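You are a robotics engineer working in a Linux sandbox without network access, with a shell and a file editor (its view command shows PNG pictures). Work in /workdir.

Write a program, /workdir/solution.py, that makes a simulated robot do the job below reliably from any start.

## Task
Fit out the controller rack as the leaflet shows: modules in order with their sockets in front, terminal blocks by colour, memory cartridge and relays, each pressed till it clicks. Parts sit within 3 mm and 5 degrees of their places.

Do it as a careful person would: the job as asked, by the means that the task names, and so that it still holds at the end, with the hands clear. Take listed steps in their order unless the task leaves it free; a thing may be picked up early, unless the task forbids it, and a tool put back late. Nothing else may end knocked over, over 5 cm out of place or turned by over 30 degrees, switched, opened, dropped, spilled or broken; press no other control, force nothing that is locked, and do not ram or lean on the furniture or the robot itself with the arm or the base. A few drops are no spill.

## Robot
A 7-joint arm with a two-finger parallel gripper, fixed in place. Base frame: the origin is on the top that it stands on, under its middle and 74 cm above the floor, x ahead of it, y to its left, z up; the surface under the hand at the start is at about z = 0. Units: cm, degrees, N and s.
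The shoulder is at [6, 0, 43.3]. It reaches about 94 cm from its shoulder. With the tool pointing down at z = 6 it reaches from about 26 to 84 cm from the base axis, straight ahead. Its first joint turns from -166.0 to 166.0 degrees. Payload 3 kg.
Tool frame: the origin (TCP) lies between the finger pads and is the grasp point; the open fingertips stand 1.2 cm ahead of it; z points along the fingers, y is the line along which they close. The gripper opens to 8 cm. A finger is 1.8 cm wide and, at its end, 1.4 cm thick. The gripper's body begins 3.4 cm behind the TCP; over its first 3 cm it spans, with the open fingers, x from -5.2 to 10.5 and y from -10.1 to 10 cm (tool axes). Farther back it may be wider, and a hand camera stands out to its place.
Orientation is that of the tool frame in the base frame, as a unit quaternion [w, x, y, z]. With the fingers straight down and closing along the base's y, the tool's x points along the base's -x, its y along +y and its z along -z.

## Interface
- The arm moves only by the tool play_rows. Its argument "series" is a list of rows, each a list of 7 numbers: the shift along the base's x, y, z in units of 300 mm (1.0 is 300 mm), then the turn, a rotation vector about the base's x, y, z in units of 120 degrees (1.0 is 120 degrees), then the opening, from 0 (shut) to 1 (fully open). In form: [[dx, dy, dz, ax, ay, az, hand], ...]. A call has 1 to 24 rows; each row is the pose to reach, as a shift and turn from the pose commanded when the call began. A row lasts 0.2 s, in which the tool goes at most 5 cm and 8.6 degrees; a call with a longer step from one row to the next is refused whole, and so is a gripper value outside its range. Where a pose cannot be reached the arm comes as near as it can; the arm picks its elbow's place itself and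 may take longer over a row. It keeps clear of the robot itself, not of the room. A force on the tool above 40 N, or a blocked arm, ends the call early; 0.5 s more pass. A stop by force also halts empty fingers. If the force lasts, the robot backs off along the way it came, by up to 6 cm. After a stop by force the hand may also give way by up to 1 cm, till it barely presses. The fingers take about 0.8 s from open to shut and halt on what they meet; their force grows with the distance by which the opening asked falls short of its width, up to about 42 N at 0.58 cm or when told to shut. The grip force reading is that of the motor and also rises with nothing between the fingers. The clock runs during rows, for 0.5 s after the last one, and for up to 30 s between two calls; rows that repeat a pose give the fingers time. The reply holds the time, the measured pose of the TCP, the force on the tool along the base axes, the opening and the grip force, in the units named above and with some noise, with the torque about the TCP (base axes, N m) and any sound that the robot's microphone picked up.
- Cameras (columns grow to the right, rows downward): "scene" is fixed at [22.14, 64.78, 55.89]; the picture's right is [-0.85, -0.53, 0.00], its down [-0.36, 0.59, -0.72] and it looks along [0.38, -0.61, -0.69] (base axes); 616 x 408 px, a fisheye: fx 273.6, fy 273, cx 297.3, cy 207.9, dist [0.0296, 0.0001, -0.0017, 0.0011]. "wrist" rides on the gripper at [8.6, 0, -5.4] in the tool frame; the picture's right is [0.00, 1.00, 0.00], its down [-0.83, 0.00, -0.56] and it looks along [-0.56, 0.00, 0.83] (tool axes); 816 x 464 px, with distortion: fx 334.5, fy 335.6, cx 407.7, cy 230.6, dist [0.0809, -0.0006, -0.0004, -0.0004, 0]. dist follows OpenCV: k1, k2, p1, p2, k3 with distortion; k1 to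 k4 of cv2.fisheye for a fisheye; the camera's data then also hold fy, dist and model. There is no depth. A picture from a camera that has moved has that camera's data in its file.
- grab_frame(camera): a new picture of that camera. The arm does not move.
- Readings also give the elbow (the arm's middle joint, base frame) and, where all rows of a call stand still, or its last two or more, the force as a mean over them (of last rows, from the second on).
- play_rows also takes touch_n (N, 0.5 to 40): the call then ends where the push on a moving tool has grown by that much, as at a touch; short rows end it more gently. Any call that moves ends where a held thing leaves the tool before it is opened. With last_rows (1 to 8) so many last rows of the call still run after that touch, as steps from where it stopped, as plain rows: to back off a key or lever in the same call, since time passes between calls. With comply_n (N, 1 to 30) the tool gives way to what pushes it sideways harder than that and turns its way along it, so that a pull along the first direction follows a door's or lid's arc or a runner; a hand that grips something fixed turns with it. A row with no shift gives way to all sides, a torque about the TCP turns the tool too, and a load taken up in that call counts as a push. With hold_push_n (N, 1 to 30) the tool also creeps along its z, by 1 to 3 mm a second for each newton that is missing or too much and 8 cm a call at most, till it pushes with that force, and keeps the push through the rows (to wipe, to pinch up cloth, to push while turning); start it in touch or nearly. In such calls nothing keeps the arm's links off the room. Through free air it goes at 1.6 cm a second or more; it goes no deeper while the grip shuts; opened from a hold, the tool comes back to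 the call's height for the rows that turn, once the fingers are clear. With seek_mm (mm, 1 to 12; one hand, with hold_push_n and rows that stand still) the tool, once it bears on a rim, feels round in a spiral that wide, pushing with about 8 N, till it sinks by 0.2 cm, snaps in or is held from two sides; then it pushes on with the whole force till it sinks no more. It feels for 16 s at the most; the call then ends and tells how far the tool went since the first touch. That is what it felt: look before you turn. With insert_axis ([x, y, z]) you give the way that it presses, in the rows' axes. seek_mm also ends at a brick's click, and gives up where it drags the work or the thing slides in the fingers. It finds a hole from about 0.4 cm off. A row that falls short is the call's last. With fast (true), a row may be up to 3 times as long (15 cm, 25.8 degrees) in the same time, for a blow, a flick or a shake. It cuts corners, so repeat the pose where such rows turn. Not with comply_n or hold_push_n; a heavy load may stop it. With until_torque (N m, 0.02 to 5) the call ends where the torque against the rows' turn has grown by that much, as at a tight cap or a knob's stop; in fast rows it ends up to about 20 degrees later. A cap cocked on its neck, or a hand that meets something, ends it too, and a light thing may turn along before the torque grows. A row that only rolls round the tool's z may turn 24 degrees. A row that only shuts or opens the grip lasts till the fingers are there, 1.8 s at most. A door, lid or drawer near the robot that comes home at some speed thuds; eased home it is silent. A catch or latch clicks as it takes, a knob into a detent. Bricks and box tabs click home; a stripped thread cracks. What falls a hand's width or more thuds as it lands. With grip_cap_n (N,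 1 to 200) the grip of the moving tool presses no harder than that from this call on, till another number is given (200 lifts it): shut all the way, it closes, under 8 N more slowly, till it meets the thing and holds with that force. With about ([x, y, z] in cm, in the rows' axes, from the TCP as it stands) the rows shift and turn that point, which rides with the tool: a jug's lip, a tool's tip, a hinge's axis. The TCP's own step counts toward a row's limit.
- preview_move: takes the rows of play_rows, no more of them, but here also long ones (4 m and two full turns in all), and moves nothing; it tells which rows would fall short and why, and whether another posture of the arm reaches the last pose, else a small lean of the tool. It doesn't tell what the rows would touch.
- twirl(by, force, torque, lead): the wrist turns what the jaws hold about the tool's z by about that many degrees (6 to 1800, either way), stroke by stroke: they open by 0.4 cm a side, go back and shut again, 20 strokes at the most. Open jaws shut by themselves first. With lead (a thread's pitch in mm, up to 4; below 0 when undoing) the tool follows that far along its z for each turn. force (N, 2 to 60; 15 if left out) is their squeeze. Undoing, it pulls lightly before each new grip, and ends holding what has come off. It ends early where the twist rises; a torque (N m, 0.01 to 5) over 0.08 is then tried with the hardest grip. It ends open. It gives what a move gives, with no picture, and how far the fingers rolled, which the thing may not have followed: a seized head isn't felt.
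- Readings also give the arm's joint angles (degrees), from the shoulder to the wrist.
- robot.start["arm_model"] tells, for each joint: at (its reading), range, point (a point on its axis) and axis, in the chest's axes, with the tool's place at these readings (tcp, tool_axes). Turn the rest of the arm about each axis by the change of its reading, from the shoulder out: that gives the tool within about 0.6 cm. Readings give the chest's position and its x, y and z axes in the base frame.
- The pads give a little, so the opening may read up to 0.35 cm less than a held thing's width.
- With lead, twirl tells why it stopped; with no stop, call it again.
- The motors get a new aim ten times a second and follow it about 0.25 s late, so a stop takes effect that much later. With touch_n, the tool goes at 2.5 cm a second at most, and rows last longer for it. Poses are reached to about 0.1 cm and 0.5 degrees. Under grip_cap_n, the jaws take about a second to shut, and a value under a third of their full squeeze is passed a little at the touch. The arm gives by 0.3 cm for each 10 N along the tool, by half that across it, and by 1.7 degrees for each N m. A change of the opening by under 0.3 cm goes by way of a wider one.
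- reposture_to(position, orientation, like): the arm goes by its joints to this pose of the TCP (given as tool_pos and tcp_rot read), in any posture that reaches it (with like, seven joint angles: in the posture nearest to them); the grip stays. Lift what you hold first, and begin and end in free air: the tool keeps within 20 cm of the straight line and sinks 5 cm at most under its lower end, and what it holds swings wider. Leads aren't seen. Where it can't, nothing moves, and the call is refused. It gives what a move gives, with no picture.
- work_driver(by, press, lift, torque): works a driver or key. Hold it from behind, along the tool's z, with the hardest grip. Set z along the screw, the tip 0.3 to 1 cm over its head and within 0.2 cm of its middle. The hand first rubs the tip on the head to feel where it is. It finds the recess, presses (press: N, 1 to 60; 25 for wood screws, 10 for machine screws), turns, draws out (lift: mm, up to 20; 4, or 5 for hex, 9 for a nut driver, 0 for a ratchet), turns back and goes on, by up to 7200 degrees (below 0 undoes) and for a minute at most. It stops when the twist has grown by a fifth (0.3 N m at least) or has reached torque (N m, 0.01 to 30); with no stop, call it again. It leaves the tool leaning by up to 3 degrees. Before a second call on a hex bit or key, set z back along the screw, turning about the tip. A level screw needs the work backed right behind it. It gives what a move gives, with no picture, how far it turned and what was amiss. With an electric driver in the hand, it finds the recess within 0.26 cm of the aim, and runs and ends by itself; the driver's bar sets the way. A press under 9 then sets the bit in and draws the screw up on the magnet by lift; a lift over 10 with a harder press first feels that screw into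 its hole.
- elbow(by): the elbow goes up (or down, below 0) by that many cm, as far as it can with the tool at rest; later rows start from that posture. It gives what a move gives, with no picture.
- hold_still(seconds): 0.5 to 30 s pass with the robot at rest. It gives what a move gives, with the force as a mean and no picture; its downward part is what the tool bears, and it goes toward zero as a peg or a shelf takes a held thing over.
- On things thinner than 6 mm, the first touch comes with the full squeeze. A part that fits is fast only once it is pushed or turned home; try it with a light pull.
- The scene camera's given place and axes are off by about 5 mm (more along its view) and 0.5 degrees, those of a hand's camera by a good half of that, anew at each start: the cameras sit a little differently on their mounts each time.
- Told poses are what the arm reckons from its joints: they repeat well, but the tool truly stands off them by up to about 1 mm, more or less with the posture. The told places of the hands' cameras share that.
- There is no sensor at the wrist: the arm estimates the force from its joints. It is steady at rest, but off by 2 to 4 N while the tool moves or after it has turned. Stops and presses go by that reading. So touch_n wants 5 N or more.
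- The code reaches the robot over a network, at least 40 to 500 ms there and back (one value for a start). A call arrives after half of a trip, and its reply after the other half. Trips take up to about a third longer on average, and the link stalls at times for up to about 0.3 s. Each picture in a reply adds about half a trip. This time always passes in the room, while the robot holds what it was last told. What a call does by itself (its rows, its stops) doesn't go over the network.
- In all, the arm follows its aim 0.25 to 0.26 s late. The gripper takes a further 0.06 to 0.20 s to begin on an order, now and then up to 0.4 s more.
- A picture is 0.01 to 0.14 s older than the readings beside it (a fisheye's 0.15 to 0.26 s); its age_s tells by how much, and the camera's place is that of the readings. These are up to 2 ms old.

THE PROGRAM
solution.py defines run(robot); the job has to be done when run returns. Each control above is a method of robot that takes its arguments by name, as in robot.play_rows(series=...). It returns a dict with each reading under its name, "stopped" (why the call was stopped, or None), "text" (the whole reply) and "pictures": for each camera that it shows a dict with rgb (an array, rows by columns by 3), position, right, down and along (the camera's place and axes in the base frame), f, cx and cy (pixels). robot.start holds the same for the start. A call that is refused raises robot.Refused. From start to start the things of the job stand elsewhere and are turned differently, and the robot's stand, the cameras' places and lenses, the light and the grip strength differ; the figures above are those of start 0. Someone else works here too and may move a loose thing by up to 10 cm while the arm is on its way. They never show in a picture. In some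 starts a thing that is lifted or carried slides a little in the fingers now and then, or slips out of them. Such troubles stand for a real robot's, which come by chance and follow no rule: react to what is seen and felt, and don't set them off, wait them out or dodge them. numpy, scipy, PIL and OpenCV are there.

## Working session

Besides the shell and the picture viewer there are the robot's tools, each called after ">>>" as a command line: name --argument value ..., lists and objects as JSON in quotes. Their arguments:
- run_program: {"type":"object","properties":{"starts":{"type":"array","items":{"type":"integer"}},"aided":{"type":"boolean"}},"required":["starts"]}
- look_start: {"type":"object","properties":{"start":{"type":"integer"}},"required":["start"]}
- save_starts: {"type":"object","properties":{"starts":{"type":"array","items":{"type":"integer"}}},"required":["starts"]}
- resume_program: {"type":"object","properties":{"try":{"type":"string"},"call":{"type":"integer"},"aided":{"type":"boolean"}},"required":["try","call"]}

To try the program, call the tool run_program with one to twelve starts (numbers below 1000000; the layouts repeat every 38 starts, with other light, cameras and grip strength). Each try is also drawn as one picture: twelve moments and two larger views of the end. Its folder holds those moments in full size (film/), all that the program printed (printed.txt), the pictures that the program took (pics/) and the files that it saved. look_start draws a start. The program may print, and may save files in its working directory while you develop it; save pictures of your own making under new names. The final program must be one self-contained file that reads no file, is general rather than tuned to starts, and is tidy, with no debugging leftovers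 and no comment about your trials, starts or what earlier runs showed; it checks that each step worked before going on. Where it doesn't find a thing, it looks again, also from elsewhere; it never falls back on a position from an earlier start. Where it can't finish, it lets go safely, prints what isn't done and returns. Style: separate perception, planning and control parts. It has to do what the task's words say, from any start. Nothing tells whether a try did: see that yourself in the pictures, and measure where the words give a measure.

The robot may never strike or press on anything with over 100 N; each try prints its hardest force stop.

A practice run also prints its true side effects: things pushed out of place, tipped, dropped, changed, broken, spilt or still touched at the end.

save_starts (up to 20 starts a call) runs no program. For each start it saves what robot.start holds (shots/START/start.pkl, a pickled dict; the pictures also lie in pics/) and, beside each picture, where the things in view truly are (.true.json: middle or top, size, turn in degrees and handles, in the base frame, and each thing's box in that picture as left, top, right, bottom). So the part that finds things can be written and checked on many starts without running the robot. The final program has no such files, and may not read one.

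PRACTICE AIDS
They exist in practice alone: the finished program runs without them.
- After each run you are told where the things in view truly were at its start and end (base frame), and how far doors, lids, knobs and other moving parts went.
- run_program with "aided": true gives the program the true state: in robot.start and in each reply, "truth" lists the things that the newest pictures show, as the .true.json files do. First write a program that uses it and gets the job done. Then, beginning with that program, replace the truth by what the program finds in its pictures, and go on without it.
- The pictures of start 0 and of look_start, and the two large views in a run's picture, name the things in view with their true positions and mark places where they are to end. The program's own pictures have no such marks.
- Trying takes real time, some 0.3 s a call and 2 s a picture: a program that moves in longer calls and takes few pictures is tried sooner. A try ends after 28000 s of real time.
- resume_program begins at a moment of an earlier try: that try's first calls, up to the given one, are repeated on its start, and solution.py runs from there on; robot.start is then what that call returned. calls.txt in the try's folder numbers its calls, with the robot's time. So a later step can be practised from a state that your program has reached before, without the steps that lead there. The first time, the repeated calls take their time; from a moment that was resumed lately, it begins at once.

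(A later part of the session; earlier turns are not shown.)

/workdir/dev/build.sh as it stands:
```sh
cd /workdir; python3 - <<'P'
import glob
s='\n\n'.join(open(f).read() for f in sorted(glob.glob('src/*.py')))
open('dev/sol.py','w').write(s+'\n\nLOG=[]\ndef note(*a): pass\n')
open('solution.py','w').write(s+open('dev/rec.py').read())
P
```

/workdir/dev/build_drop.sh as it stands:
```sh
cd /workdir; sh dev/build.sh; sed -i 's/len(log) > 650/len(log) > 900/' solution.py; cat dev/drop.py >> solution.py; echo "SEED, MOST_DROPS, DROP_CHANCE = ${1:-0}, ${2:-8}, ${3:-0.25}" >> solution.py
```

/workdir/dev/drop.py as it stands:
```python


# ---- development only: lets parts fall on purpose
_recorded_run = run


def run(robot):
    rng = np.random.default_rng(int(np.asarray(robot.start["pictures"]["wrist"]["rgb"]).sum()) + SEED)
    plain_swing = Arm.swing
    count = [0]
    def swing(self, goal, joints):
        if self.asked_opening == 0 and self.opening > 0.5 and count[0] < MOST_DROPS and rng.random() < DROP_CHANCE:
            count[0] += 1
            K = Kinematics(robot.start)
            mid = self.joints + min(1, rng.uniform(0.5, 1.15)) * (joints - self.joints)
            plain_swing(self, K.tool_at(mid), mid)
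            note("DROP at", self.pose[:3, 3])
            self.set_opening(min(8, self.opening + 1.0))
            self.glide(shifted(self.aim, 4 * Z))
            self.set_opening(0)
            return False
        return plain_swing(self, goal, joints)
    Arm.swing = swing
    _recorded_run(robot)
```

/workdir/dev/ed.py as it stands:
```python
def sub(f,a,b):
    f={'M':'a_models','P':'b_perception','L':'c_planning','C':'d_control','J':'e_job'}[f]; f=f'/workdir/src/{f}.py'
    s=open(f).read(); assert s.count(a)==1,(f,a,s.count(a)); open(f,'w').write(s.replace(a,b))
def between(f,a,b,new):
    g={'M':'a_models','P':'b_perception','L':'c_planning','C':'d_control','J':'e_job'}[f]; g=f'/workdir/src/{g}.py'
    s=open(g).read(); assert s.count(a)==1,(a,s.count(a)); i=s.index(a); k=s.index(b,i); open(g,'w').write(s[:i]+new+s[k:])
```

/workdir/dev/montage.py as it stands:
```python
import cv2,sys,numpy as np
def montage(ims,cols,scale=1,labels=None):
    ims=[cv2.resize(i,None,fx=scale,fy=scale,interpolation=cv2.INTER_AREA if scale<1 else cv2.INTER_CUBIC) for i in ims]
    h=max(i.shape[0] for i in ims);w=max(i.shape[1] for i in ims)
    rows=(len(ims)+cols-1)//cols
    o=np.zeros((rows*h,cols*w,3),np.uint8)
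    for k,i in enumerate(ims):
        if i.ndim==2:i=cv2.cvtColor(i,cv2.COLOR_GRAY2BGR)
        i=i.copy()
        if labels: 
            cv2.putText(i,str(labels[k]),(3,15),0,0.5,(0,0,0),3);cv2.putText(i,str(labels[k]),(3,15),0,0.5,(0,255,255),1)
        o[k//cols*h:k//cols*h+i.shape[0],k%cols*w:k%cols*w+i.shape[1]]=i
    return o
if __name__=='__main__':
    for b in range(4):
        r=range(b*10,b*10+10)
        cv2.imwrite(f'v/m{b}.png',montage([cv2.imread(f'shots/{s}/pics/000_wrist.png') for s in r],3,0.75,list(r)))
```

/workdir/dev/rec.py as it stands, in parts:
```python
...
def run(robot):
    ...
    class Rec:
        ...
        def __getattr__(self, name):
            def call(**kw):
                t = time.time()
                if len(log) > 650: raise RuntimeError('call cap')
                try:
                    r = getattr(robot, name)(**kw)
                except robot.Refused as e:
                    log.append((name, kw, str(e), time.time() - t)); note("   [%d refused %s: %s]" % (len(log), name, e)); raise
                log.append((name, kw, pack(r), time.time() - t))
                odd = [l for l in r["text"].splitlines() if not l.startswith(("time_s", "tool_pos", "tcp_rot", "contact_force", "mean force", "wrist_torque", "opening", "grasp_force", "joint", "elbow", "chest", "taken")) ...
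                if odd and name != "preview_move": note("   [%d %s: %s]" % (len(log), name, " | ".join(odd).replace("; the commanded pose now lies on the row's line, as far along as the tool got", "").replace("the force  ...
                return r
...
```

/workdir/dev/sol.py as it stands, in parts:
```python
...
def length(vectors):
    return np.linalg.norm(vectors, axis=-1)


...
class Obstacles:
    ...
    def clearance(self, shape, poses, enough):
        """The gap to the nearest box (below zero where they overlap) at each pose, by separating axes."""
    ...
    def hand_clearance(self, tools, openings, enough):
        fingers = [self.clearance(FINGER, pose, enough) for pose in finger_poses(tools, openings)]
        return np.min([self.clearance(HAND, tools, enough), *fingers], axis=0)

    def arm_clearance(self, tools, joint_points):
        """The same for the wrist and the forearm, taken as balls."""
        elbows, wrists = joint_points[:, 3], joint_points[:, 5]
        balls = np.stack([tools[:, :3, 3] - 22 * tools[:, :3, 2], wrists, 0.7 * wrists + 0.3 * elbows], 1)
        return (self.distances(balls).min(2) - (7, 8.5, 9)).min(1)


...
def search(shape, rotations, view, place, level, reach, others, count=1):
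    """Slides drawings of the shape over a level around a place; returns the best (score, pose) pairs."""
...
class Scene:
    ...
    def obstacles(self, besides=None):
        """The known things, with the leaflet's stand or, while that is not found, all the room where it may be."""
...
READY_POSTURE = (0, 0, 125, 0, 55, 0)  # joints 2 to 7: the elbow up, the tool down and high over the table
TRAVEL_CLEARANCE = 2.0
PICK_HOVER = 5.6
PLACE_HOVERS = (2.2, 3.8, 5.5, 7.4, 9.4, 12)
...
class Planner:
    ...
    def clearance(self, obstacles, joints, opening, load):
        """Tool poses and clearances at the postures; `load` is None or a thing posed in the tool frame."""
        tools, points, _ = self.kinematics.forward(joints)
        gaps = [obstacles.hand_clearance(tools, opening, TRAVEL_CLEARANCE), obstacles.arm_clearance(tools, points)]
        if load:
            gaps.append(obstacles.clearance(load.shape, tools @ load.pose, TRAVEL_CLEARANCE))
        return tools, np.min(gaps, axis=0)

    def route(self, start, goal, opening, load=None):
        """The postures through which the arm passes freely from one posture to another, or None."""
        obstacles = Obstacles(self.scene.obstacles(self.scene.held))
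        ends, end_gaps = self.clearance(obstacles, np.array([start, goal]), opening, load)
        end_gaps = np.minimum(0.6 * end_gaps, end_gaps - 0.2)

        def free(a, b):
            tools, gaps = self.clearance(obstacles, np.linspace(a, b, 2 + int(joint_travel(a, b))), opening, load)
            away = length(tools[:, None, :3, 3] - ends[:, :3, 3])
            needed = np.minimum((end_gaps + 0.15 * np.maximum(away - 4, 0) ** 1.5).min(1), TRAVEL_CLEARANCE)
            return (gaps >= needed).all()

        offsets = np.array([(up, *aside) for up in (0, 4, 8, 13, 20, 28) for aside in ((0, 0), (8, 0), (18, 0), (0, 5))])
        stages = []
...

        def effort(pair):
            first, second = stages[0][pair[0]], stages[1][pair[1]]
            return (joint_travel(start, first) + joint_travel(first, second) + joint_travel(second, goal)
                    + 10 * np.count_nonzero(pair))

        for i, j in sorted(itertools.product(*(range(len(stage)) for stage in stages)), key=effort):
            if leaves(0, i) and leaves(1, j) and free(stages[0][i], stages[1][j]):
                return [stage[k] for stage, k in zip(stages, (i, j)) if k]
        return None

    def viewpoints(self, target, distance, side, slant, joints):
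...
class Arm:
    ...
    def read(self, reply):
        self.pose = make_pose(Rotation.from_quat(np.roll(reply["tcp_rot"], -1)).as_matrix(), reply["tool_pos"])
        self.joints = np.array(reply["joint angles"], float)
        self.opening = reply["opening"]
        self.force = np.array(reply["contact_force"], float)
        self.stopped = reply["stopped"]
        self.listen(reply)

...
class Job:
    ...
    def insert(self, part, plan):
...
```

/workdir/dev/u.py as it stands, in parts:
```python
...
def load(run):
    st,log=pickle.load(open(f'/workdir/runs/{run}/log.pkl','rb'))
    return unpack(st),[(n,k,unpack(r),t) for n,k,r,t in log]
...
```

```bash
cd /workdir && cat > dev/t21.py <<'E'
from u import *
R=[]
for d in sorted(sum([glob.glob(f'runs/{p}*/log.pkl') for p in sys.argv[1:]],[])):
    st,log=pickle.load(open(d,'rb')); prev=st
    for i,(n,k,r,t) in enumerate(log):
        if n=='reposture_to':
            a=np.array(prev['joint angles']); b=np.array(k['like'])
            if isinstance(r,str): print(d[5:-8],i+1,'REFUSED',a.round(),b.round(),r[:150]); continue
            e=np.array(r['joint angles'])-b; R.append((abs(e).max(),abs(a-b).max(),r['time_s']-prev['time_s']))
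            if abs(e).max()>10: print(d[5:-8],i+1,a.round(),b.round(),e.round(),r['stopped'] and r['stopped'][:20],'%.1f'%(r['time_s']-prev['time_s']))
        if isinstance(r,dict) and 'joint angles' in r: prev=r
R=np.array(R); print(len(R),np.percentile(R[:,0],[50,90,99]))
E
python3 dev/t21.py 011 018 020 | cut -c1-230
```

```text
011_start1 296 [ 73.  26. -12. 151. -12.   8. -49.] [  62.   22.    1.  162.  -16.  -11. -192.] [  4.   1.  -9.  -2. -22.   0.  18.] None 4.3
011_start14 135 [89. 63.  1. 75. -4. 34. 16.] [ 72.  34.   1. 119.   5.  20. -22.] [ 16.  28.  -0. -42. -10.  14.  37.] the held thing left  1.2
011_start16 184 [  50.   26.   10.  146.  -36.   -6. -175.] [  74.   26.   -0.  164.   -0.  -11. -160.] [  3.   0.  -6.  -0. -16.  -0.  13.] None 1.8
011_start27 1 REFUSED [ 50. -50.  70. 158.  56.  60.  74.] [ 72.   2.  -0. 128. -34.  47. -85.] it found no way there; nothing moved
011_start27 5 REFUSED [ 21. -85.  66. 143.  68.  97.  -6.] [ 74.   6.  -0. 122. -31.  56. -73.] it found no way there; nothing moved
011_start27 7 REFUSED [ 26. -80.  54. 140.  56.  99. -12.] [ 70.  -2.  -0. 134. -35.  38. -99.] it found no way there; nothing moved
011_start27 9 REFUSED [ 26. -78.  46. 140.  48.  98. -25.] [ 72.   8.  -1. 130. -40.  40. -78.] it found no way there; nothing moved
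011_start27 11 REFUSED [ 26. -78.  46. 140.  48.  98. -25.] [  62.    7.   -0.  120.  -16.   47. -107.] it found no way there; nothing moved
011_start27 13 REFUSED [ 27. -75.  45. 138.  50.  97. -28.] [ 74.  10.  -0. 115. -28.  65. -62.] it found no way there; nothing moved
011_start27 15 REFUSED [ 27. -74.  45. 136.  51. 101. -23.] [ 70.  10.  -1. 143. -30.  34. -55.] it found no way there; nothing moved
011_start27 17 REFUSED [ 26. -74.  45. 137.  52. 101. -22.] [ 69.   8.  -1. 145. -35.  29. -66.] it found no way there; nothing moved
011_start27 19 REFUSED [ 26. -74.  45. 137.  52. 101. -22.] [ 70.  11.  -1. 140. -24.  39. -45.] it found no way there; nothing moved
011_start27 21 REFUSED [ 26. -74.  45. 136.  54. 102. -17.] [ 71.  17.  -1. 141. -34.  29. -50.] it found no way there; nothing moved
011_start27 23 REFUSED [ 26. -74.  45. 136.  54. 102. -17.] [ 67.   8.  -1. 147. -41.  23. -76.] it found no way there; nothing moved
011_start27 25 REFUSED [ 27. -75.  45. 137.  52. 100. -21.] [ 70.  12.  -1. 138. -19.  43. -36.] it found no way there; nothing moved
011_start27 27 REFUSED [ 27. -75.  45. 136.  56. 103. -16.] [ 71.  26.  -0. 127.  -4.  33. -16.] it found no way there; nothing moved
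011_start27 29 REFUSED [ 27. -75.  45. 134.  63. 103.  -6.] [ 70.  26.  -0. 127.  -1.  33.  -4.] it found no way there; nothing moved
011_start27 31 REFUSED [ 27. -74.  45. 132.  69. 103.   5.] [ 71.  26.  -0. 127.  -7.  32. -29.] it found no way there; nothing moved
011_start27 33 REFUSED [ 26. -74.  45. 131.  74. 102.  11.] [ 71.  32.  -0. 123.  -4.  31. -16.] it found no way there; nothing moved
011_start27 35 REFUSED [ 26. -73.  45. 130.  79. 100.  18.] [ 70.  26.   0. 127.   2.  33.   9.] it found no way there; nothing moved
011_start27 37 REFUSED [ 20. -76.  43. 130.  85. 103.  27.] [ 71.  26.  -1. 128.  -9.  31. -42.] it found no way there; nothing moved
011_start27 39 REFUSED [ 16. -82.  41. 132.  91. 107.  29.] [ 70.  30.   1. 111.  14.  44.  60.] it found no way there; nothing moved
011_start27 41 REFUSED [ 16. -82.  41. 132.  91. 107.  29.] [ 70.  31.   1. 109.  12.  47.  47.] it found no way there; nothing moved
011_start27 43 REFUSED [ 16. -82.  41. 132.  91. 107.  28.] [ 70.  30.   1. 112.  16.  40.  74.] it found no way there; nothing moved
011_start27 45 REFUSED [ 14. -84.  40. 132.  93. 109.  31.] [ 69.  36.   1. 109.  15.  40.  58.] it found no way there; nothing moved
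011_start27 47 REFUSED [ 10. -86.  38. 132.  96. 113.  31.] [ 70.  31.   0. 108.   9.  49.  34.] it found no way there; nothing moved
011_start27 49 REFUSED [ 10. -86.  38. 132.  96. 113.  31.] [ 70.  30.   1. 113.  17.  36.  88.] it found no way there; nothing moved
011_start27 51 REFUSED [ 10. -87.  38. 132.  96. 113.  31.] [ 71.  31.   0. 128.   1.  20. 100.] it found no way there; nothing moved
011_start27 53 REFUSED [ 10. -87.  38. 132.  96. 113.  31.] [ 71.  31.   0. 128.   1.  20.  85.] it found no way there; nothing moved
011_start27 55 REFUSED [ 10. -87.  38. 132.  96. 113.  29.] [ 71.  31.   0. 129.   1.  20.  70.] it found no way there; nothing moved
011_start27 57 REFUSED [ 12. -86.  39. 132.  95. 111.  25.] [ 70.  35.   0. 127.   1.  17.  99.] it found no way there; nothing moved
011_start27 59 REFUSED [ 15. -84.  41. 131.  93. 107.  24.] [ 70.  35.   0. 127.   1.  18.  84.] it found no way there; nothing moved
011_start27 61 REFUSED [ 14. -84.  42. 130.  93. 107.  22.] [ 66.  31.   2. 128.  31.  22.  69.] it found no way there; nothing moved
011_start27 63 REFUSED [ 14. -83.  42. 129.  96. 105.  19.] [ 67.   5.   0. 121.  26.  67.  54.] it found no way there; nothing moved
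011_start27 65 REFUSED [ 16. -82.  41. 126.  96. 108.  15.] [ 68.   9.   0. 115.  21.  73.  44.] it found no way there; nothing moved
011_start27 67 REFUSED [ 14. -83.  40. 124.  96. 112.  12.] [ 67.   0.   0. 128.  30.  59.  65.] it found no way there; nothing moved
011_start27 69 REFUSED [ 14. -83.  40. 124.  96. 112.  12.] [ 67.  11.   1. 124.  28.  59.  50.] it found no way there; nothing moved
011_start27 71 REFUSED [ 14. -82.  40. 124.  96. 112.   8.] [ 70.  13.   0. 109.  16.  79.  34.] it found no way there; nothing moved
011_start27 73 REFUSED [ 14. -80.  40. 120.  94. 115.   2.] [ 79.  -2.   0. 129.  16.  56.  70.] it found no way there; nothing moved
011_start27 75 REFUSED [ 13. -81.  39. 122.  92. 116.   5.] [ 70.  28.   1. 114.  26.  37.  80.] it found no way there; nothing moved
011_start27 77 REFUSED [ 12. -80.  41. 120.  95. 112.   5.] [ 70.  29.   1. 111.  24.  44.  68.] it found no way there; nothing moved
011_start27 79 REFUSED [ 10. -79.  41. 117.  97. 111.   3.] [ 71.  27.   1. 118.  28.  31.  94.] it found no way there; nothing moved
011_start27 81 REFUSED [ 10. -79.  41. 116.  98. 108.   7.] [ 70.  31.   1. 107.  20.  49.  56.] it found no way there; nothing moved
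011_start27 83 REFUSED [  9. -78.  40. 114.  98. 108.   4.] [ 69.  33.   2. 114.  29.  33.  77.] it found no way there; nothing moved
011_start27 85 REFUSED [  9. -78.  40. 114.  98. 108.   4.] [ 77.  30.   0. 111.   7.  38. 102.] it found no way there; nothing moved
011_start27 87 REFUSED [  9. -79.  40. 113.  96. 110.   8.] [  71.   26.    0.  132.    2.   16. -186.] it found no way there; nothing moved
011_start27 89 REFUSED [ 12. -85.  42. 113.  93. 104. -21.] [  71.   26.   -0.  132.   -4.   16. -166.] it found no way there; nothing moved
011_start27 91 REFUSED [ 21. -84.  47. 114.  81.  87. -45.] [  65.   26.    6.  132.   -1.   16. -200.] it found no way there; nothing moved
011_start27 93 REFUSED [ 28. -84.  54. 115.  71.  68. -68.] [  71.   30.    0.  133.    2.   10. -186.] it found no way there; nothing moved
011_start27 95 REFUSED [ 32. -82.  60. 120.  66.  48. -94.] [  47.   26.   17.  143.  -15.   -5. -193.] it found no way there; nothing moved
011_start27 97 REFUSED [  29.  -84.   68.  124.   68.   31. -120.] [  73.   33.   -0.  117.   -3.   36. -195.] it found no way there; nothing moved
011_start27 99 REFUSED [  31.  -79.   72.  120.   72.   19. -147.] [ 69.  10.  -1. 146. -27.  22. -88.] it found no way there; nothing moved
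011_start27 101 REFUSED [  31.  -76.   75.  121.   77.    8. -157.] [ 69.  10.  -1. 146. -25.  25. -74.] it found no way there; nothing moved
011_start27 103 REFUSED [  29.  -73.   81.  117.   84.   -3. -168.] [  68.   10.   -1.  147.  -27.   18. -102.] it found no way there; nothing moved
011_start27 105 REFUSED [  23.  -84.   77.  109.  112.    1. -195.] [ 70.  17.  -2. 145. -34.  17. -79.] it found no way there; nothing moved
011_start27 107 REFUSED [  18.  -96.   70.  103.  121.    4. -202.] [  63.   14.    0.  141.    3.   26. -120.] it found no way there; nothing moved
011_start27 109 REFUSED [  15.  -99.   60.  102.  126.    6. -210.] [ 69.  10.  -1. 145. -22.  29. -62.] it found no way there; nothing moved
011_start27 111 REFUSED [  15.  -99.   58.  100.  123.    3. -208.] [ 70.  31.  -0. 128.  -1.  21. -79.] it found no way there; nothing moved
011_start27 113 REFUSED [  14.  -97.   54.   99.  124.    2. -207.] [ 70.  32.  -0. 128.  -1.  21. -94.] it found no way there; nothing moved
011_start36 41 [ 40.  50.  -5.  86. -57.  35. -76.] [  77.   50.  -26.  119.   58.  -16. -178.] [ 6.  2. -8.  2. -7.  4. 10.] None 4.0
011_start36 201 REFUSED [113.  50. -39. 150.  44.   0.  68.] [ 80.  42. -10. 130.  86. -23. -15.] it found no way there; nothing moved
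011_start4 231 REFUSED [ -12.  -13.    1.  167.    5.   18. -195.] [ -32.   18.    1.  165.  -22.  -10. -190.] it found no way there; nothing moved
011_start8 1 REFUSED [ 42. -48.  84. 158.  67.  53.  69.] [ 83.  -3.  -0. 133. -33.  52. -76.] it found no way there; nothing moved
011_start8 6 REFUSED [ 17. -87.  68. 140.  71.  98. -35.] [ 84.   2.  -0. 126. -29.  60. -65.] it found no way there; nothing moved
011_start8 8 REFUSED [ 26. -79.  56. 138.  58.  98. -36.] [ 81.  -7.  -0. 139. -35.  43. -89.] it found no way there; nothing moved
011_start8 10 REFUSED [ 26. -78.  47. 137.  50.  98. -50.] [ 83.   4.  -1. 135. -38.  44. -69.] it found no way there; nothing moved
011_start8 12 REFUSED [ 25. -76.  45. 137.  48.  98. -52.] [ 71.   0.  -0. 129. -17.  48. -97.] it found no way there; nothing moved
011_start8 14 REFUSED [ 25. -76.  46. 137.  48.  98. -52.] [ 84.   6.  -0. 120. -25.  67. -54.] it found no way there; nothing moved
011_start8 16 REFUSED [ 26. -79.  46. 135.  48. 105. -40.] [ 82.   6.  -1. 148. -27.  36. -46.] it found no way there; nothing moved
011_start8 18 REFUSED [ 25. -82.  48. 138.  50. 106. -30.] [ 81.   5.  -1. 150. -33.  31. -55.] it found no way there; nothing moved
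011_start8 20 REFUSED [ 28. -82.  48. 141.  50. 105. -22.] [ 81.   7.  -0. 145. -21.  40. -36.] it found no way there; nothing moved
011_start8 22 REFUSED [ 28. -84.  50. 142.  53. 107. -13.] [ 82.  14.  -1. 146. -31.  30. -41.] it found no way there; nothing moved
011_start8 24 REFUSED [ 30. -82.  51. 143.  53. 106.  -6.] [ 80.   4.  -1. 152. -39.  26. -65.] it found no way there; nothing moved
011_start8 26 REFUSED [ 30. -83.  52. 145.  52. 105.  -6.] [ 81.   8.  -0. 143. -15.  43. -27.] it found no way there; nothing moved
011_start8 28 REFUSED [ 31. -84.  54. 144.  57. 108.   2.] [ 81.  23.  -0. 133.  -2.  30.  -8.] it found no way there; nothing moved
011_start8 30 REFUSED [ 33. -81.  55. 142.  63. 107.  17.] [ 81.  23.  -0. 133.  -5.  30. -20.] it found no way there; nothing moved
011_start8 32 REFUSED [ 34. -80.  56. 140.  70. 107.  27.] [ 81.  23.   0. 133.   1.  31.   5.] it found no way there; nothing moved
011_start8 34 REFUSED [ 33. -80.  56. 139.  77. 108.  39.] [ 81.  29.  -0. 129.  -2.  28.  -7.] it found no way there; nothing moved
011_start8 36 REFUSED [ 33. -79.  56. 139.  83. 106.  49.] [ 81.  23.  -0. 133.  -8.  29. -32.] it found no way there; nothing moved
011_start8 38 REFUSED [ 33. -79.  56. 139.  87. 106.  53.] [ 80.  23.   0. 133.   4.  30.  17.] it found no way there; nothing moved
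011_start8 40 REFUSED [ 35. -78.  57. 140.  93. 103.  65.] [ 79.  26.   1. 118.  16.  39.  67.] it found no way there; nothing moved
011_start8 42 REFUSED [ 36. -77.  57. 139. 100. 100.  84.] [ 79.  27.   1. 117.  14.  42.  54.] it found no way there; nothing moved
011_start8 44 REFUSED [ 37. -76.  58. 137. 106.  96.  98.] [ 79.  26.   1. 119.  18.  35.  80.] it found no way there; nothing moved
011_start8 46 REFUSED [ 39. -75.  59. 137. 111.  90. 114.] [ 77.  32.   1. 116.  17.  35.  64.] it found no way there; nothing moved
011_start8 48 REFUSED [ 55. -49.  59. 134. 102.  61. 119.] [ 79.  27.   0. 115.  11.  45.  41.] it found no way there; nothing moved
011_start8 50 REFUSED [ 44. -47.  67. 130. 105.  62. 116.] [ 79.  26.   1. 120.  18.  32.  95.] it found no way there; nothing moved
011_start8 52 REFUSED [ 42. -49.  68. 130. 106.  62. 119.] [ 81.  29.   0. 134.   1.  17.  95.] it found no way there; nothing moved
011_start8 54 REFUSED [ 42. -49.  68. 130. 106.  62. 119.] [ 81.  29.   0. 134.   1.  17.  80.] it found no way there; nothing moved
011_start8 56 REFUSED [ 42. -48.  68. 130. 106.  63. 116.] [ 82.  29.  -1. 134.   3.  17. 109.] it found no way there; nothing moved
011_start8 58 REFUSED [ 42. -48.  68. 130. 106.  63. 116.] [ 80.  33.   0. 133.   2.  14.  93.] it found no way there; nothing moved
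011_start8 60 REFUSED [ 40. -50.  68. 130. 108.  65. 115.] [ 81.  28.   0. 135.   1.  17.  65.] it found no way there; nothing moved
011_start8 62 REFUSED [ 40. -51.  67. 130. 106.  66. 109.] [ 77.  28.   3. 135.  40.  16.  72.] it found no way there; nothing moved
011_start8 64 REFUSED [ 29. -66.  65. 134. 118.  82. 109.] [ 77.  -1.   0. 129.  29.  61.  61.] it found no way there; nothing moved
011_start8 66 REFUSED [ 36. -68.  59. 133. 116.  86. 106.] [ 77.   4.   0. 122.  24.  68.  51.] it found no way there; nothing moved
011_start8 68 REFUSED [ 38. -68.  55. 131. 114.  92. 101.] [ 78.  -5.   0. 135.  32.  53.  72.] it found no way there; nothing moved
011_start8 70 REFUSED [ 40. -68.  53. 132. 113.  92. 102.] [ 77.   6.   0. 132.  32.  53.  56.] it found no way there; nothing moved
011_start8 72 REFUSED [ 40. -68.  53. 132. 114.  92. 101.] [ 79.   8.   0. 117.  20.  74.  41.] it found no way there; nothing moved
011_start8 74 REFUSED [ 40. -67.  52. 128. 111.  97.  97.] [ 90.  -4.   0. 133.  17.  52.  79.] it found no way there; nothing moved
011_start8 76 REFUSED [ 40. -67.  52. 128. 111.  97.  99.] [ 79.  24.   1. 122.  29.  32.  86.] it found no way there; nothing moved
011_start8 78 REFUSED [ 37. -64.  53. 127. 114.  95. 100.] [ 79.  25.   1. 118.  26.  38.  73.] it found no way there; nothing moved
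011_start8 80 REFUSED [ 21. -80.  51. 128. 130. 110. 108.] [ 80.  23.   2. 124.  30.  25. 100.] it found no way there; nothing moved
011_start8 82 REFUSED [ 21. -80.  51. 128. 130. 110. 108.] [ 78.  27.   1. 115.  23.  44.  62.] it found no way there; nothing moved
011_start8 84 REFUSED [ 22. -78.  51. 126. 126. 111. 101.] [ 79.  29.   2. 121.  33.  28.  81.] it found no way there; nothing moved
011_start8 86 REFUSED [ 21. -77.  51. 125. 126. 111.  98.] [ 78.  31.   2. 117.  29.  34.  70.] it found no way there; nothing moved
011_start8 88 REFUSED [ 20. -78.  50. 124. 125. 112.  95.] [  81.   23.    0.  138.    4.   13. -193.] it found no way there; nothing moved
011_start8 90 REFUSED [ 21. -83.  53. 122. 124. 109.  76.] [  80.   23.   -0.  138.   -2.   12. -172.] it found no way there; nothing moved
011_start8 92 REFUSED [ 26. -83.  55. 117. 115.  98.  59.] [  80.   28.    1.  139.    5.    7. -194.] it found no way there; nothing moved
011_start8 94 REFUSED [ 29. -84.  58. 112. 106.  87.  44.] [  80.   23.   -1.  138.   -8.   13. -152.] it found no way there; nothing moved
011_start8 96 REFUSED [ 32. -84.  59. 108.  93.  75.  32.] [  81.   29.   -0.  123.   -1.   33. -187.] it found no way there; nothing moved
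011_start8 98 REFUSED [ 34. -84.  61. 102.  82.  66.  22.] [  70.   23.    4.  149.  -21.  -10. -175.] it found no way there; nothing moved
011_start8 100 REFUSED [ 35. -84.  62. 101.  66.  54.  14.] [ 80.   6.  -1. 152. -27.  23. -75.] it found no way there; nothing moved
011_start8 102 REFUSED [ 36. -85.  56. 109.  52.  48.   3.] [ 81.   6.  -1. 151. -24.  26. -63.] it found no way there; nothing moved
011_start8 104 REFUSED [ 39. -85.  54. 120.  44.  42.  -5.] [ 80.   6.  -1. 152. -30.  19. -88.] it found no way there; nothing moved
011_start8 106 REFUSED [ 43. -85.  56. 131.  36.  33. -17.] [ 82.  14.  -2. 150. -35.  17. -67.] it found no way there; nothing moved
011_start8 108 REFUSED [ 39. -94.  59. 137.  54.  33. -37.] [  74.    9.    0.  150.    4.   22. -109.] it found no way there; nothing moved
011_start8 110 REFUSED [ 41. -99.  63. 140.  61.  32. -46.] [ 81.   6.  -1. 150. -20.  29. -51.] it found no way there; nothing moved
011_start8 112 REFUSED [ 47. -99.  67. 142.  56.  29. -39.] [ 80.  28.  -0. 135.  -1.  17. -69.] it found no way there; nothing moved
011_start8 114 REFUSED [ 51. -93.  72. 140.  47.  21. -29.] [ 80.  29.  -0. 134.  -1.  17. -84.] it found no way there; nothing moved
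011_start8 116 REFUSED [ 51. -89.  74. 136.  39.  16. -23.] [ 80.  28.  -0. 135.  -1.  17. -54.] it found no way there; nothing moved
011_start8 118 REFUSED [ 48. -87.  75. 131.  40.  15. -20.] [ 80.  29.  -0. 134.  -1.  17. -99.] it found no way there; nothing moved
011_start8 120 REFUSED [ 46. -85.  74. 128.  38.  12. -23.] [ 81.  33.  -0. 132.  -1.  15. -67.] it found no way there; nothing moved
011_start8 122 REFUSED [ 43. -84.  72. 124.  39.  10. -22.] [ 80.  28.  -0. 135.  -1.  17. -39.] it found no way there; nothing moved
011_start8 124 REFUSED [ 40. -86.  69. 122.  40.  11. -16.] [80. 38.  1. 87. 12. 57. 74.] it found no way there; nothing moved
011_start8 126 REFUSED [ 36. -88.  64. 112.  36.  22.  11.] [80. 38.  0. 86. 11. 60. 60.] it found no way there; nothing moved
011_start8 128 REFUSED [ 32. -88.  57. 101.  32.  37.  31.] [80. 38.  1. 87. 13. 54. 88.] it found no way there; nothing moved
011_start8 130 REFUSED [ 28. -85.  49.  89.  32.  53.  48.] [79. 43.  1. 86. 12. 53. 72.] it found no way there; nothing moved
011_start9 222 [  2.  42.   0. 110.  18.  40.  34.] [  4.  24.   0. 119.  11.  45.  41.] [ -2.  18.  -0. -10.   7.  -4.  -6.] the held thing left  1.0
018_start40 240 REFUSED [  43.   19.    7.  134.  -28.   55. -201.] [ 74.  64.  -3.  83. -49.  77. -31.] it found no way there; nothing moved
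018_start40 403 [ 96.  40. -26. 150.  49. -23.  29.] [ 45.  28.  -0. 160.   0.  -8.  29.] [-1.  0.  4. -0. 11. -0. -9.] None 2.7
018_start44 282 [ 32.  25.   1. 134.  -8.  44.  -6.] [ 32.   3.   0. 152.  22.  29.  58.] [ -0.  21.   0. -18. -30.  16. -64.] the held thing left  1.2
018_start46 4 [ 38. -10.   1. 127.   3.  79.   8.] [ 83.  -3.  -0. 133. -33.  52. -76.] [-14.  -0.  14.   0.   1.  -1.  -0.] None 3.2
018_start46 42 REFUSED [ 98.  20.  -8. 147. 131. -28. -30.] [84. 52.  2. 97. 34. 84. 21.] it found no way there; nothing moved
018_start46 48 REFUSED [ 36.  58.  57. 112. 148. -24. -98.] [ 97.  57.   1.  78.   9. 103.   5.] it found no way there; nothing moved
018_start46 75 REFUSED [ 99.  -1.   6. 142. -16.  42. -64.] [138.  40. -12. 148.  15. -27.  24.] it found no way there; nothing moved
018_start46 81 REFUSED [121.  38.   8. 145.  37. -27.  -8.] [138.  40. -12. 148.  15. -27.  24.] it found no way there; nothing moved
018_start46 118 [ 81.  38.   2. 112.  -2.  29.  -5.] [ 81.  28.   1. 113.  16.  41.  70.] [ -1.  10.   1.  -1. -18. -11. -74.] the held thing left  1.1
018_start46 244 [ 87.  38.   4. 137. -33. -18.   2.] [ 82.  31.   6. 138. -46. -14.  13.] [ -2.  -0.   4.   2.  10.   0. -10.] None 1.9
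018_start46 406 [  78.   46.    2.   86.   -2.   48. -113.] [ 81.  26.  -0. 134.  -0.  20.  -9.] [ -2.   6.   1. -14.  -1.   8. -31.] the held thing left  2.6
018_start46 561 [ 66.  27.   1. 137.  -2.  16. -22.] [ 66.  13.   1. 138.  17.  35.  52.] [ -1.  14.   0.  -1. -19. -19. -74.] the held thing left  0.8
018_start46 643 [ 58.  34.   3. 146. -33. -16.  -5.] [ 50.  27.   8. 147. -47.  -9.   7.] [ -0.  -0.   2.   2.  11.   0. -10.] None 1.2
018_start48 4 [ 36. -10.   3. 128.   3.  79.   8.] [ 72.   1.  -0. 129. -34.  47. -86.] [-12.   0.  12.  -0.  -0.   1.   0.] None 3.5
018_start49 70 [   3.   62.   10.   74.   32.   46. -107.] [15. 50.  1. 75. 12. 53. 98.] [ -12.   12.    9.   -1.   20.   -7. -205.] the held thing left  1.0
018_start49 341 [ 38.  28.   4. 117.  25.  29.  98.] [ 68.  48.  -1. 107.  -9.  40. -16.] [-20.  -7.   6.  -1.  19.   5.  51.] the held thing left  2.4
018_start49 456 REFUSED [ 47.  44.   4. 102.  34.  72.  29.] [101.  46. -27. 136.  79. -23.   3.] it found no way there; nothing moved
018_start50 162 [  72.   55.    3.   87.  -13.   80. -188.] [ 69.  17.   1. 131.  17.  37.  56.] [   3.   37.    2.  -44.  -29.   43. -244.] the held thing left  1.2
018_start51 244 [ 63.  34.   3. 115.  28.  41.  44.] [  60.   29.    7.  138.  -22.   -7. -183.] [ -1.   0.  -1.  -1. -11.   1.   9.] None 8.6
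018_start51 466 [ 47.  32.   1. 130.   2.  33.   4.] [  50.   28.    7.  146.  -37.  -10. -177.] [  1.   0.  -2.  -2. -12.   0.  11.] None 5.2
018_start53 89 [ 66.  32.   0. 130.  -1.  18. -69.] [ 44.  27.   0. 132.   0.  21.  44.] [  22.    5.    0.   -2.   -1.   -3. -112.] the held thing left  1.1
018_start53 322 [ 65.  44.   0. 113.  -0.  24.  20.] [  65.   26.    0.  121.    4.   23. -193.] [ -1.  18.   0.  -8.  -5.   1. 213.] the held thing left  1.0
018_start55 39 REFUSED [142.  31. -50. 137. -20.  23. 109.] [146.  45. -46. 143.   2.   9. 100.] it found no way there; nothing moved
018_start55 47 [143.  43. -45. 142. -10.  10. 109.] [ 83.   9.   1. 144.  21.  31.  65.] [ 60.  34. -45.  -1. -31. -20.  44.] the held thing left  1.1
018_start55 59 REFUSED [106.  40.   1. 136. -82.  56.  -6.] [  74.   41.   -1.   98.   -9.   75. -191.] it found no way there; nothing moved
018_start65 4 [ 40. -10.  -0. 127.   3.  79.   8.] [ 72.   0.  -0. 130. -34.  47. -85.] [-17.   0.  17.   0.  -0.   0.   0.] None 3.4
018_start65 30 [  44.    5.   10.  156.    4.   26. -163.] [ 55.  -2.   0. 159.  18.  30.  40.] [-10.   0.  10.  -0.   1.  -0.  -1.] None 5.6
018_start65 190 [  87.   65.    4.   66.   -4.   73. -178.] [ 89.  33.   1. 105.  15.  43.  79.] [  -2.   31.    4.  -38.  -19.   30. -256.] the held thing left  1.0
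018_start65 282 [ 71.  26.   3. 118.  -5.  46. -12.] [  72.   27.    0.  160.    0.   -7. -189.] [  0.   0.  -4.  -0. -15.   0.  11.] None 4.8
018_start65 321 [ 62.  23.   4. 122.  13.  48.  35.] [ 68.  18.   1. 130.  16.  37.  55.] [ -7.   5.   4.  -8.  -3.  11. -21.] the held thing left  0.8
018_start65 347 [  87.   59.    4.   81.   -3.   71. -178.] [90. 60.  0. 81.  0. 93.  0.] [ 16. -14. -12.  27. -13. -42. -29.] the held thing left  4.5
020_start136 4 [ 38. -10.   1. 127.   3.  79.   8.] [ 72.   0.  -0. 130. -34.  47. -85.] [-18.  -0.  18.  -0.   0.  -0.  -0.] None 4.2
020_start137 189 [-40.  25. -12. 153.  -7.   8. -42.] [ -42.   19.   -7.  165.  -44.  -11. -185.] [  3.   1.  -5.  -2. -11.  -1.  10.] None 4.0
020_start138 40 [-15.  14.   2. 156.  -2.  10. -85.] [ 26.  43.  -0. 113.  -0.  25. -19.] [-37. -26.   2.  39.  -2. -13. -59.] the held thing left  1.2
020_start138 233 [  12.   34.   -7.  147.    9.  -16. -165.] [   1.   27.    5.  151.  -41.  -13. -179.] [-3. -0.  4.  1. 10.  0. -9.] None 2.1
020_start140 4 [ 41. -10.  -2. 127.   2.  79.   8.] [ 72.   0.  -0. 130. -34.  47. -85.] [-15.   0.  16.  -0.  -0.   0.  -0.] None 4.0
020_start140 179 [ 68.  22.   7. 150. -15. -18.  -1.] [  90.   47.   -0.  110.   -0.   50. -180.] [-42.  -4.  30.  14.   8. -21.  57.] the force on the too 3.9
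020_start144 189 [ 59.  28.   0. 128. -16.  38. -22.] [  50.   28.    6.  146.  -37.  -10. -177.] [  1.   0.  -3.  -2. -12.   0.  11.] None 4.5
020_start146 41 REFUSED [ 65.  52.  -0.  74.  38.  38. 107.] [  57.   38.    5.  127.  -45.  -17. -163.] it found no way there; nothing moved
020_start147 4 [ 40. -10.  -1. 127.   3.  79.   8.] [ 72.   1.  -0. 130. -34.  47. -85.] [-16.  -0.  16.  -0.  -0.  -0.  -0.] None 3.5
020_start147 190 [ 33.  37.  16. 138. -30.  -6. -21.] [ 50.  28.   7. 146. -37. -10.   3.] [ -0.  -1.   3.   2.  16.  -0. -13.] None 1.4
2447 [ 1.183  3.643 14.258]
```

```bash
cd /workdir && sed -n 176,182p runs/020_start140/calls.txt | cut -c1-200; cat > dev/t22.py <<'E'
from u import *
import sol
R=[];N=[]
for d in sorted(sum([glob.glob(f'runs/{p}*/log.pkl') for p in sys.argv[1:]],[])):
    st,log=pickle.load(open(d,'rb')); prev=st
    for i,(n,k,r,t) in enumerate(log):
        if n=='reposture_to' and isinstance(r,dict) and not r['stopped']:
            a=np.array(prev['joint angles']); b=np.array(r['joint angles'])
            R.append((*abs(a-b),r['time_s']-prev['time_s'],log[i-1][0]=='reposture_to'));N.append((d[5:-8],i+1,a.round(),b.round()))
        if isinstance(r,dict) and 'joint angles' in r: prev=r
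R=np.array(R); pickle.dump((R,N),open('/tmp/rep.pkl','wb'))
im=np.full((500,900,3),255,np.uint8)
for r in R: cv2.circle(im,(int(r[:7].max()*2.8),int(500-r[7]*40)),2,(0,0,255) if r[8] else (200,150,100),-1)
for t in range(13): cv2.putText(im,str(t),(0,500-40*t),0,.4,(0,0,0))
for t in range(0,320,50): cv2.putText(im,str(t),(int(t*2.8),495),0,.4,(0,0,0))
cv2.imwrite('v/a.png',im)
E
python3 dev/t22.py 011 018 020
```

```text
176 327.3 s play_rows
177 328.9 s play_rows
178 330.6 s reposture_to
179 334.5 s reposture_to
180 335.9 s reposture_to
181 338.0 s reposture_to
182 339.2 s hold_still
```

View /workdir/v/a.png

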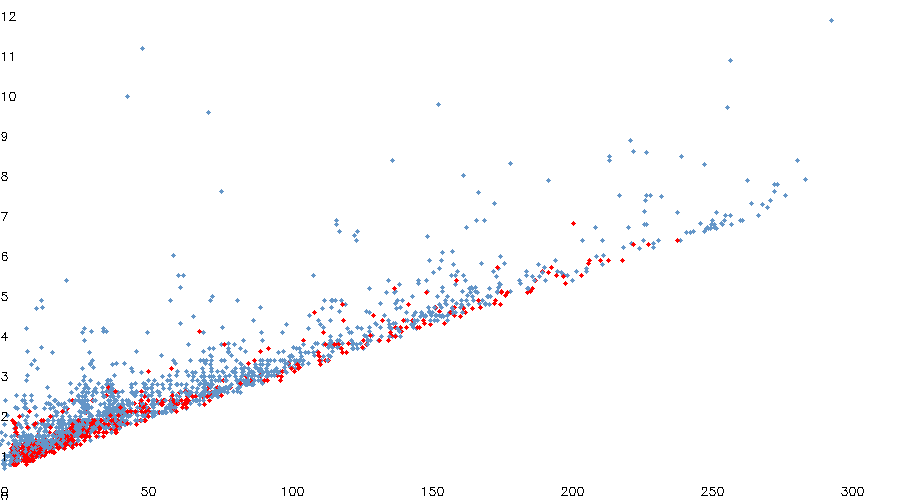

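```bash
cd /workdir && sed -i 's/"elbow", "chest", "taken"))/"elbow", "chest", "taken", "stops so far"))/' dev/rec.py; for s in 134 135 145 146; do echo == $s; grep -B13 "^   set" runs/020_start$s/debug.txt | grep -v "^look\|record\|rack" | cut -c1-140; done; echo; cat > dev/slides.py <<'E'
import glob,re,sys,numpy as np
for d in sorted(sum([glob.glob(f'runs/{p}*/debug.txt') for p in sys.argv[1:]],[])):
    L=open(d).read().split('   grip')
    for seg in L[1:]:
        H=[np.array((m[1]+' '+m[2]).split(),float) for m in re.finditer(r'in hand \S+ \[(.*?)\] \[(.*?)\]',seg)]
        if any(abs(h[4])>2 or abs(h[:3]).max()>.25 for h in H):
            print(d[5:-10],re.search(r'deliver (\w+ \w+)',seg)[1],[tuple(h[[0,2,4]].round(1).tolist()) for h in H],{k:seg.count(k) for k in ('down','seek','push','snap','   set','SLIP') if k in seg})
E
python3 dev/slides.py 011 018 020 | cut -c1-200
```

```text
== 134
   down [0.03 0.   0.04] [1.  0.7 0.1] 0
   [159 play_rows: heard: snap]
   push [ 0.03  0.03 -0.09] [-1.7 -2.1  7.9] 1
plan memory cartridge 8.9 False [0.  0.  2.3] [-1. -0.  0.] [ 0.  0. -1.] 3.2 [  26.   43.   -0.  113.   -0.   23. -147.]
plan memory cartridge 8.6 False [0.  0.  2.3] [-1. -0.  0.] [ 0.  0. -1.] 3.2 [  26.   43.   -0.  113.   -0.   23. -148.]
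   grip 2.12 2.20 [0.01 0.01 0.02] [-0.4  0.7  2.8]
deliver memory cartridge 8.6 False [38.91 44.61  4.52] [  54.   45.   -0.  119.   -0.   16. -171.]
  slid? 1.60 1.64 0.04 0.02
  in hand 1.75 [ 0.    0.01 -0.02] [0.01 0.08 0.  ]
   [176 play_rows: row 10: touch]
   set [ 0.04 -0.01  0.02] [-0.6 -1.   2.2]
== 135
  in hand 1.82 [ 0.04 -0.02  0.01] [ 0.01 -0.2  -0.04]
   down [ 0.02 -0.03  0.08] [-1.6 -0.3  0.5] 0
   [156 play_rows: heard: snap]
   push [ 0.01 -0.01 -0.03] [-3.4 -3.8 10.5] 1
plan memory cartridge 8.8 False [0.  0.  2.3] [-1. -0.  0.] [ 0.  0. -1.] 3.2 [  60.   45.    0.  110.    0.   25. -114.]
plan memory cartridge 8.7 False [0.  0.  2.3] [-1. -0.  0.] [ 0.  0. -1.] 3.2 [  60.   45.    0.  110.    0.   25. -113.]
   grip 2.14 2.20 [-0.01 -0.   -0.  ] [-0.6  2.5 -0.8]
deliver memory cartridge 8.7 False [ 6.12 53.    4.5 ] [ 90.  43.  -0. 124.  -0.  13. -45.]
  slid? 1.69 1.72 0.04 1.77
  in hand 1.84 [ 0.   -0.01  0.02] [-0.04  0.19  0.01]
   set [-0.03 -0.01  0.03] [-0.1  0.4  1.3]
== 145
  in hand 1.69 [-0.04  0.01 -0.01] [ 0.03 -0.02 -0.02]
   down [ 0.07 -0.    0.29] [-1.6  0.9  7.2] 0
   [178 play_rows: heard: snap]
   push [ 0.04 -0.   -0.03] [-2.5 -1.3  9.4] 1
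plan relay K1 9.2 False [ 0.   -0.04  3.7 ] [-1. -0. -0.] [ 0.    0.14 -0.99] 3.2 [ -41.   29.    5.  142.   19.   14. -139.]
plan relay K1 9.1 False [ 0.   -0.04  3.7 ] [-1. -0. -0.] [ 0.    0.14 -0.99] 3.2 [ -41.   29.    5.  142.   19.   14. -139.]
   grip 2.11 2.20 [-0.01  0.   -0.01] [-0.2  1.3  0.6]
deliver relay K1 8.8 False [53.95 -1.04  5.89] [-15.  39.  10. 137.  -4.  -0. -48.]
  slid? 1.62 1.70 0.04 0.45
  in hand 1.77 [-0.    0.02  0.  ] [ 0.09 -0.11 -0.03]
   set [0.02 0.03 0.06] [-1.3  1.3 -1.5]
== 146
   push [-0.    0.12  0.08] [ 2.2 -5.2 14. ] 0
   push [0.01 0.17 0.05] [ 1.4 -7.1 20.7] 0
deliver memory cartridge 4.0 True [22.4  57.68 13.31] [  78.   62.   -0.   65.   -9.   96. -190.]
  in hand 1.76 [-0.01 -0.    0.01] [ 0.01  0.   -0.01]
   down [0.   0.1  0.29] [-2.2 -0.1  4.4] 0
   push [-0.02  0.16  0.08] [-0.9 -3.3 10.2] 0
   push [-0.02  0.18  0.05] [-1.7 -4.7 17.9] 0
deliver memory cartridge 13.6 False [ 6.01 56.51  4.94] [  90.   61.   -0.   80.   -0.   77. -180.]
  slid? 1.63 1.63 0.02 0.19
  in hand 1.78 [ 0.01 -0.   -0.  ] [-0.  0. -0.]
   set [-0.02  0.05  0.  ] [ 0.6  0.1 -1.2]

011_start1 green terminal [(-0.2, 0.2, -6.3), (-0.0, 0.0, 0.0), (-0.0, 0.0, 0.0), (0.2, -0.2, 5.6), (0.0, -0.0, -0.0)] {'down': 2, 'push': 4, '   set': 1}
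011_start1 relay K2 [(-0.1, 0.6, -1.5), (0.0, 0.0, -0.0)] {'down': 1, 'push': 1, 'snap': 1}
011_start14 yellow terminal [(-0.6, 0.6, 16.9), (-0.0, -0.0, 0.0)] {'   set': 1}
011_start16 blue terminal [(-0.0, 0.5, 6.4), (-0.1, -0.1, -0.2), (0.0, -0.0, -0.2), (0.1, 0.0, -4.8), (0.0, 0.0, -0.0)] {'down': 2, 'push': 4, '   set': 1}
011_start4 red terminal [(-0.0, 0.3, 0.3), (-0.0, 0.0, -0.0)] {'down': 1, 'push': 1, 'snap': 1}
011_start9 output module [(-0.0, 0.3, 0.6)] {'down': 1, 'push': 1, 'snap': 1}
011_start9 memory cartridge [(0.1, 0.2, 2.1)] {'down': 1, 'push': 1, 'snap': 1}
018_start41 red terminal [(-0.3, 0.2, 2.4), (0.0, -0.0, -0.0)] {'down': 1, 'push': 2, 'snap': 1}
018_start41 blue terminal [(-0.0, 0.3, 7.8), (-0.0, 0.0, -0.1)] {'down': 1, 'push': 2, 'SLIP': 1}
018_start41 blue terminal [(-0.6, 0.9, 35.5), (1.0, -0.4, -34.7), (-0.0, 0.0, -1.8)] {'   set': 1}
018_start44 green terminal [(-0.0, 0.3, 0.6), (-0.0, 0.0, -0.1)] {'   set': 1}
018_start44 yellow terminal [(0.3, -0.4, -1.3), (-0.0, 0.0, 0.0)] {'   set': 1}
018_start45 power supply [(0.1, -0.0, -0.1), (-0.0, 0.0, -0.2), (0.0, -0.1, -11.7), (0.0, 0.0, -0.2)] {'down': 2, 'seek': 2, 'push': 2, '   set': 1}
018_start46 power supply [(0.1, -0.0, -0.1), (-0.1, -0.0, -0.6), (-0.0, -0.0, -0.6), (-0.5, -0.5, -7.3), (0.0, -0.0, 0.0)] {'down': 3, 'seek': 3, 'push': 2, '   set': 1}
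018_start46 red terminal [(0.0, 0.5, -10.6), (-0.0, 0.0, -0.0)] {'down': 1, 'seek': 1, 'snap': 1}
018_start48 green terminal [(-0.8, 0.6, 31.0), (-0.0, 0.0, 0.0)] {'   set': 1}
018_start48 green terminal [(-0.2, 0.1, 2.2)] {'   set': 1}
018_start49 yellow terminal [(0.0, 0.3, -0.4), (-0.1, 0.0, 0.2)] {'down': 1, 'snap': 1}
018_start51 blue terminal [(-0.6, 0.7, -4.4), (-0.0, 0.0, 0.1)] {'down': 1, 'seek': 1, 'snap': 1}
018_start51 memory cartridge [(-0.6, 0.2, 35.1)] {}
018_start53 green terminal [(-0.2, 0.2, 6.9), (0.0, -0.0, -0.1)] {'down': 1, 'push': 2, 'snap': 1}
018_start65 blue terminal [(0.1, 0.2, -2.0)] {'down': 1, 'push': 1, 'snap': 1}
018_start65 memory cartridge [(0.0, 0.0, -3.0), (0.0, -0.0, -0.1)] {'   set': 1}
018_start65 memory cartridge [(-0.4, 0.4, -1.6), (0.1, -0.0, -0.1)] {'   set': 1}
020_start136 processor module [(0.0, 0.2, -3.9), (-0.0, 0.0, 0.0)] {'down': 1, 'push': 1, 'snap': 1}
020_start136 relay K1 [(-0.3, 0.4, 1.2), (-0.0, 0.0, -0.2)] {'down': 1, 'push': 1, 'snap': 1}
020_start140 yellow terminal [(-0.1, 0.1, 10.9), (0.0, -0.0, 0.0), (0.0, -0.0, -0.0), (0.0, 0.0, -3.3), (-0.0, 0.0, 0.0)] {'down': 2, 'push': 4, 'snap': 1, '   set': 1}
020_start146 memory cartridge [(-0.3, 0.4, 12.7), (-0.0, 0.0, 0.0), (-0.0, 0.0, 0.0), (0.0, -0.0, 0.0)] {'down': 2, 'push': 4, '   set': 1}
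```

```bash
cd /workdir && python3 - <<'E'
import sys;sys.path.insert(0,'dev')
from ed import *
sub('L','TRAVEL_CLEARANCE = 2.0\n','TRAVEL_CLEARANCE, SWING_CLEARANCE = 2.0, 5.0  # the arm may stray from the planned way in a long swing\n')
sub('L','''        gaps = [obstacles.hand_clearance(tools, opening, TRAVEL_CLEARANCE), obstacles.arm_clearance(tools, points)]
        if load:
            gaps.append(obstacles.clearance(load.shape, tools @ load.pose, TRAVEL_CLEARANCE))
''','''        gaps = [obstacles.hand_clearance(tools, opening, SWING_CLEARANCE), obstacles.arm_clearance(tools, points)]
        if load:
            gaps.append(obstacles.clearance(load.shape, tools @ load.pose, SWING_CLEARANCE))
''')
sub('L','def route(self, start, goal, opening, load=None):','def route(self, start, goal, opening, load=None, widest=SWING_CLEARANCE):')
sub('L','''        end_gaps = np.minimum(0.6 * end_gaps, end_gaps - 0.2)
''','''        end_gaps = np.minimum(0.6 * end_gaps, end_gaps - 0.2).clip(max=0.8 * TRAVEL_CLEARANCE)
''')
sub('L','''            away = length(tools[:, None, :3, 3] - ends[:, :3, 3])
            needed = np.minimum((end_gaps + 0.15 * np.maximum(away - 4, 0) ** 1.5).min(1), TRAVEL_CLEARANCE)
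            return (gaps >= needed).all()
''','''            away = length(tools[:, None, :3, 3] - ends[:, :3, 3]) + 7 * length(tools[:, None, :3, 1] - ends[:, :3, 1])
            margin = np.interp(abs(a - b).max(), (50, 130), (TRAVEL_CLEARANCE, widest))
            return (gaps >= np.minimum((end_gaps + 0.15 * np.maximum(away - 4, 0) ** 1.5).min(1), margin)).all()
''')
sub('L','''                return [stage[k] for stage, k in zip(stages, (i, j)) if k]
        return None
''','''                return [stage[k] for stage, k in zip(stages, (i, j)) if k]
        return self.route(start, goal, opening, load, TRAVEL_CLEARANCE) if widest > TRAVEL_CLEARANCE else None
''')
E
sh dev/build.sh; (python3 dev/t7.py $(seq 0 18) > /tmp/a.txt & python3 dev/t7.py $(seq 19 37) > /tmp/b.txt; wait); cat /tmp/a.txt /tmp/b.txt | cut -c1-150
```

```text
0 9s pro:S17y/t24 rel:S9x/t8 rel:6y/t0
1 7s out:5y/t8 gre:6y/t31 ? mem:S14x/t8 rel:S10x/t16
2 4s 
3 6s mem:S9x/t8 rel:S9x/t0
4 6s yel:5y/t31 mem:S13x/t8 rel:9x/t16
5 7s pow:5x/t24 ? yel:S15x/t40 mem:S10x/t16 rel:S9x/t8
6 5s rel:7y/t8 rel:9x/t16
7 4s 
8 6s saf:S9x/t8 mem:S9x/t0 rel:8y/t8
9 6s mem:7y/t16 rel:S9x/t0 rel:9x/t16
10 6s gre:S9x/t8 rel:S9x/t0
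11 5s mem:S10x/t16 rel:5y/t8 rel:7y/t0
12 4s yel:6y/t31 rel:9x/t16
13 6s pro:5y/t31 saf:S9x/t0 mem:S10x/t8
14 9s pro:S16x/t31 saf:5y/t24 yel:S12x/t24 mem:S13x/t24 rel:S9x/t8
15 4s mem:S9x/t0 rel:8y/t40
16 8s pro:S9x/t0 saf:S9x/t0 gre:6y/t16 mem:S11x/t0 rel:S9x/t8
17 4s mem:S10x/t0
18 7s yel:S20y/t55 rel:S10x/t16 rel:7y/t0
19 6s inp:5y/t8 yel:S14y/t48 mem:S10x/t24
20 5s yel:6y/t31 mem:S9x/t0
21 5s mem:S9x/t0
22 4s 
23 4s yel:5y/t31
24 6s mem:S13x/t12
25 7s mem:S15x/t8 rel:S9x/t0 rel:9x/t16
26 6s pro:5y/t24 mem:S9x/t8 rel:5y/t16
27 6s mem:S11x/t16 rel:8y/t0 rel:8x/t16
28 5s saf:5y/t8 rel:9x/t16
29 5s rel:7y/t8
30 4s 
31 6s rel:S9x/t0 rel:9x/t16
32 5s pro:6y/t31 blu:5y/t24 rel:6y/t16
33 4s 
34 5s rel:S9x/t8
35 6s gre:S10x/t16 rel:6y/t8 rel:9x/t16
36 6s pro:9y/t40 rel:7y/t40
37 4s 
```

```bash
cd /workdir && sh dev/build_drop.sh 0 7 0.25 && tail -2 solution.py
```

```text
    _recorded_run(robot)
SEED, MOST_DROPS, DROP_CHANCE = 0, 7, 0.25
```

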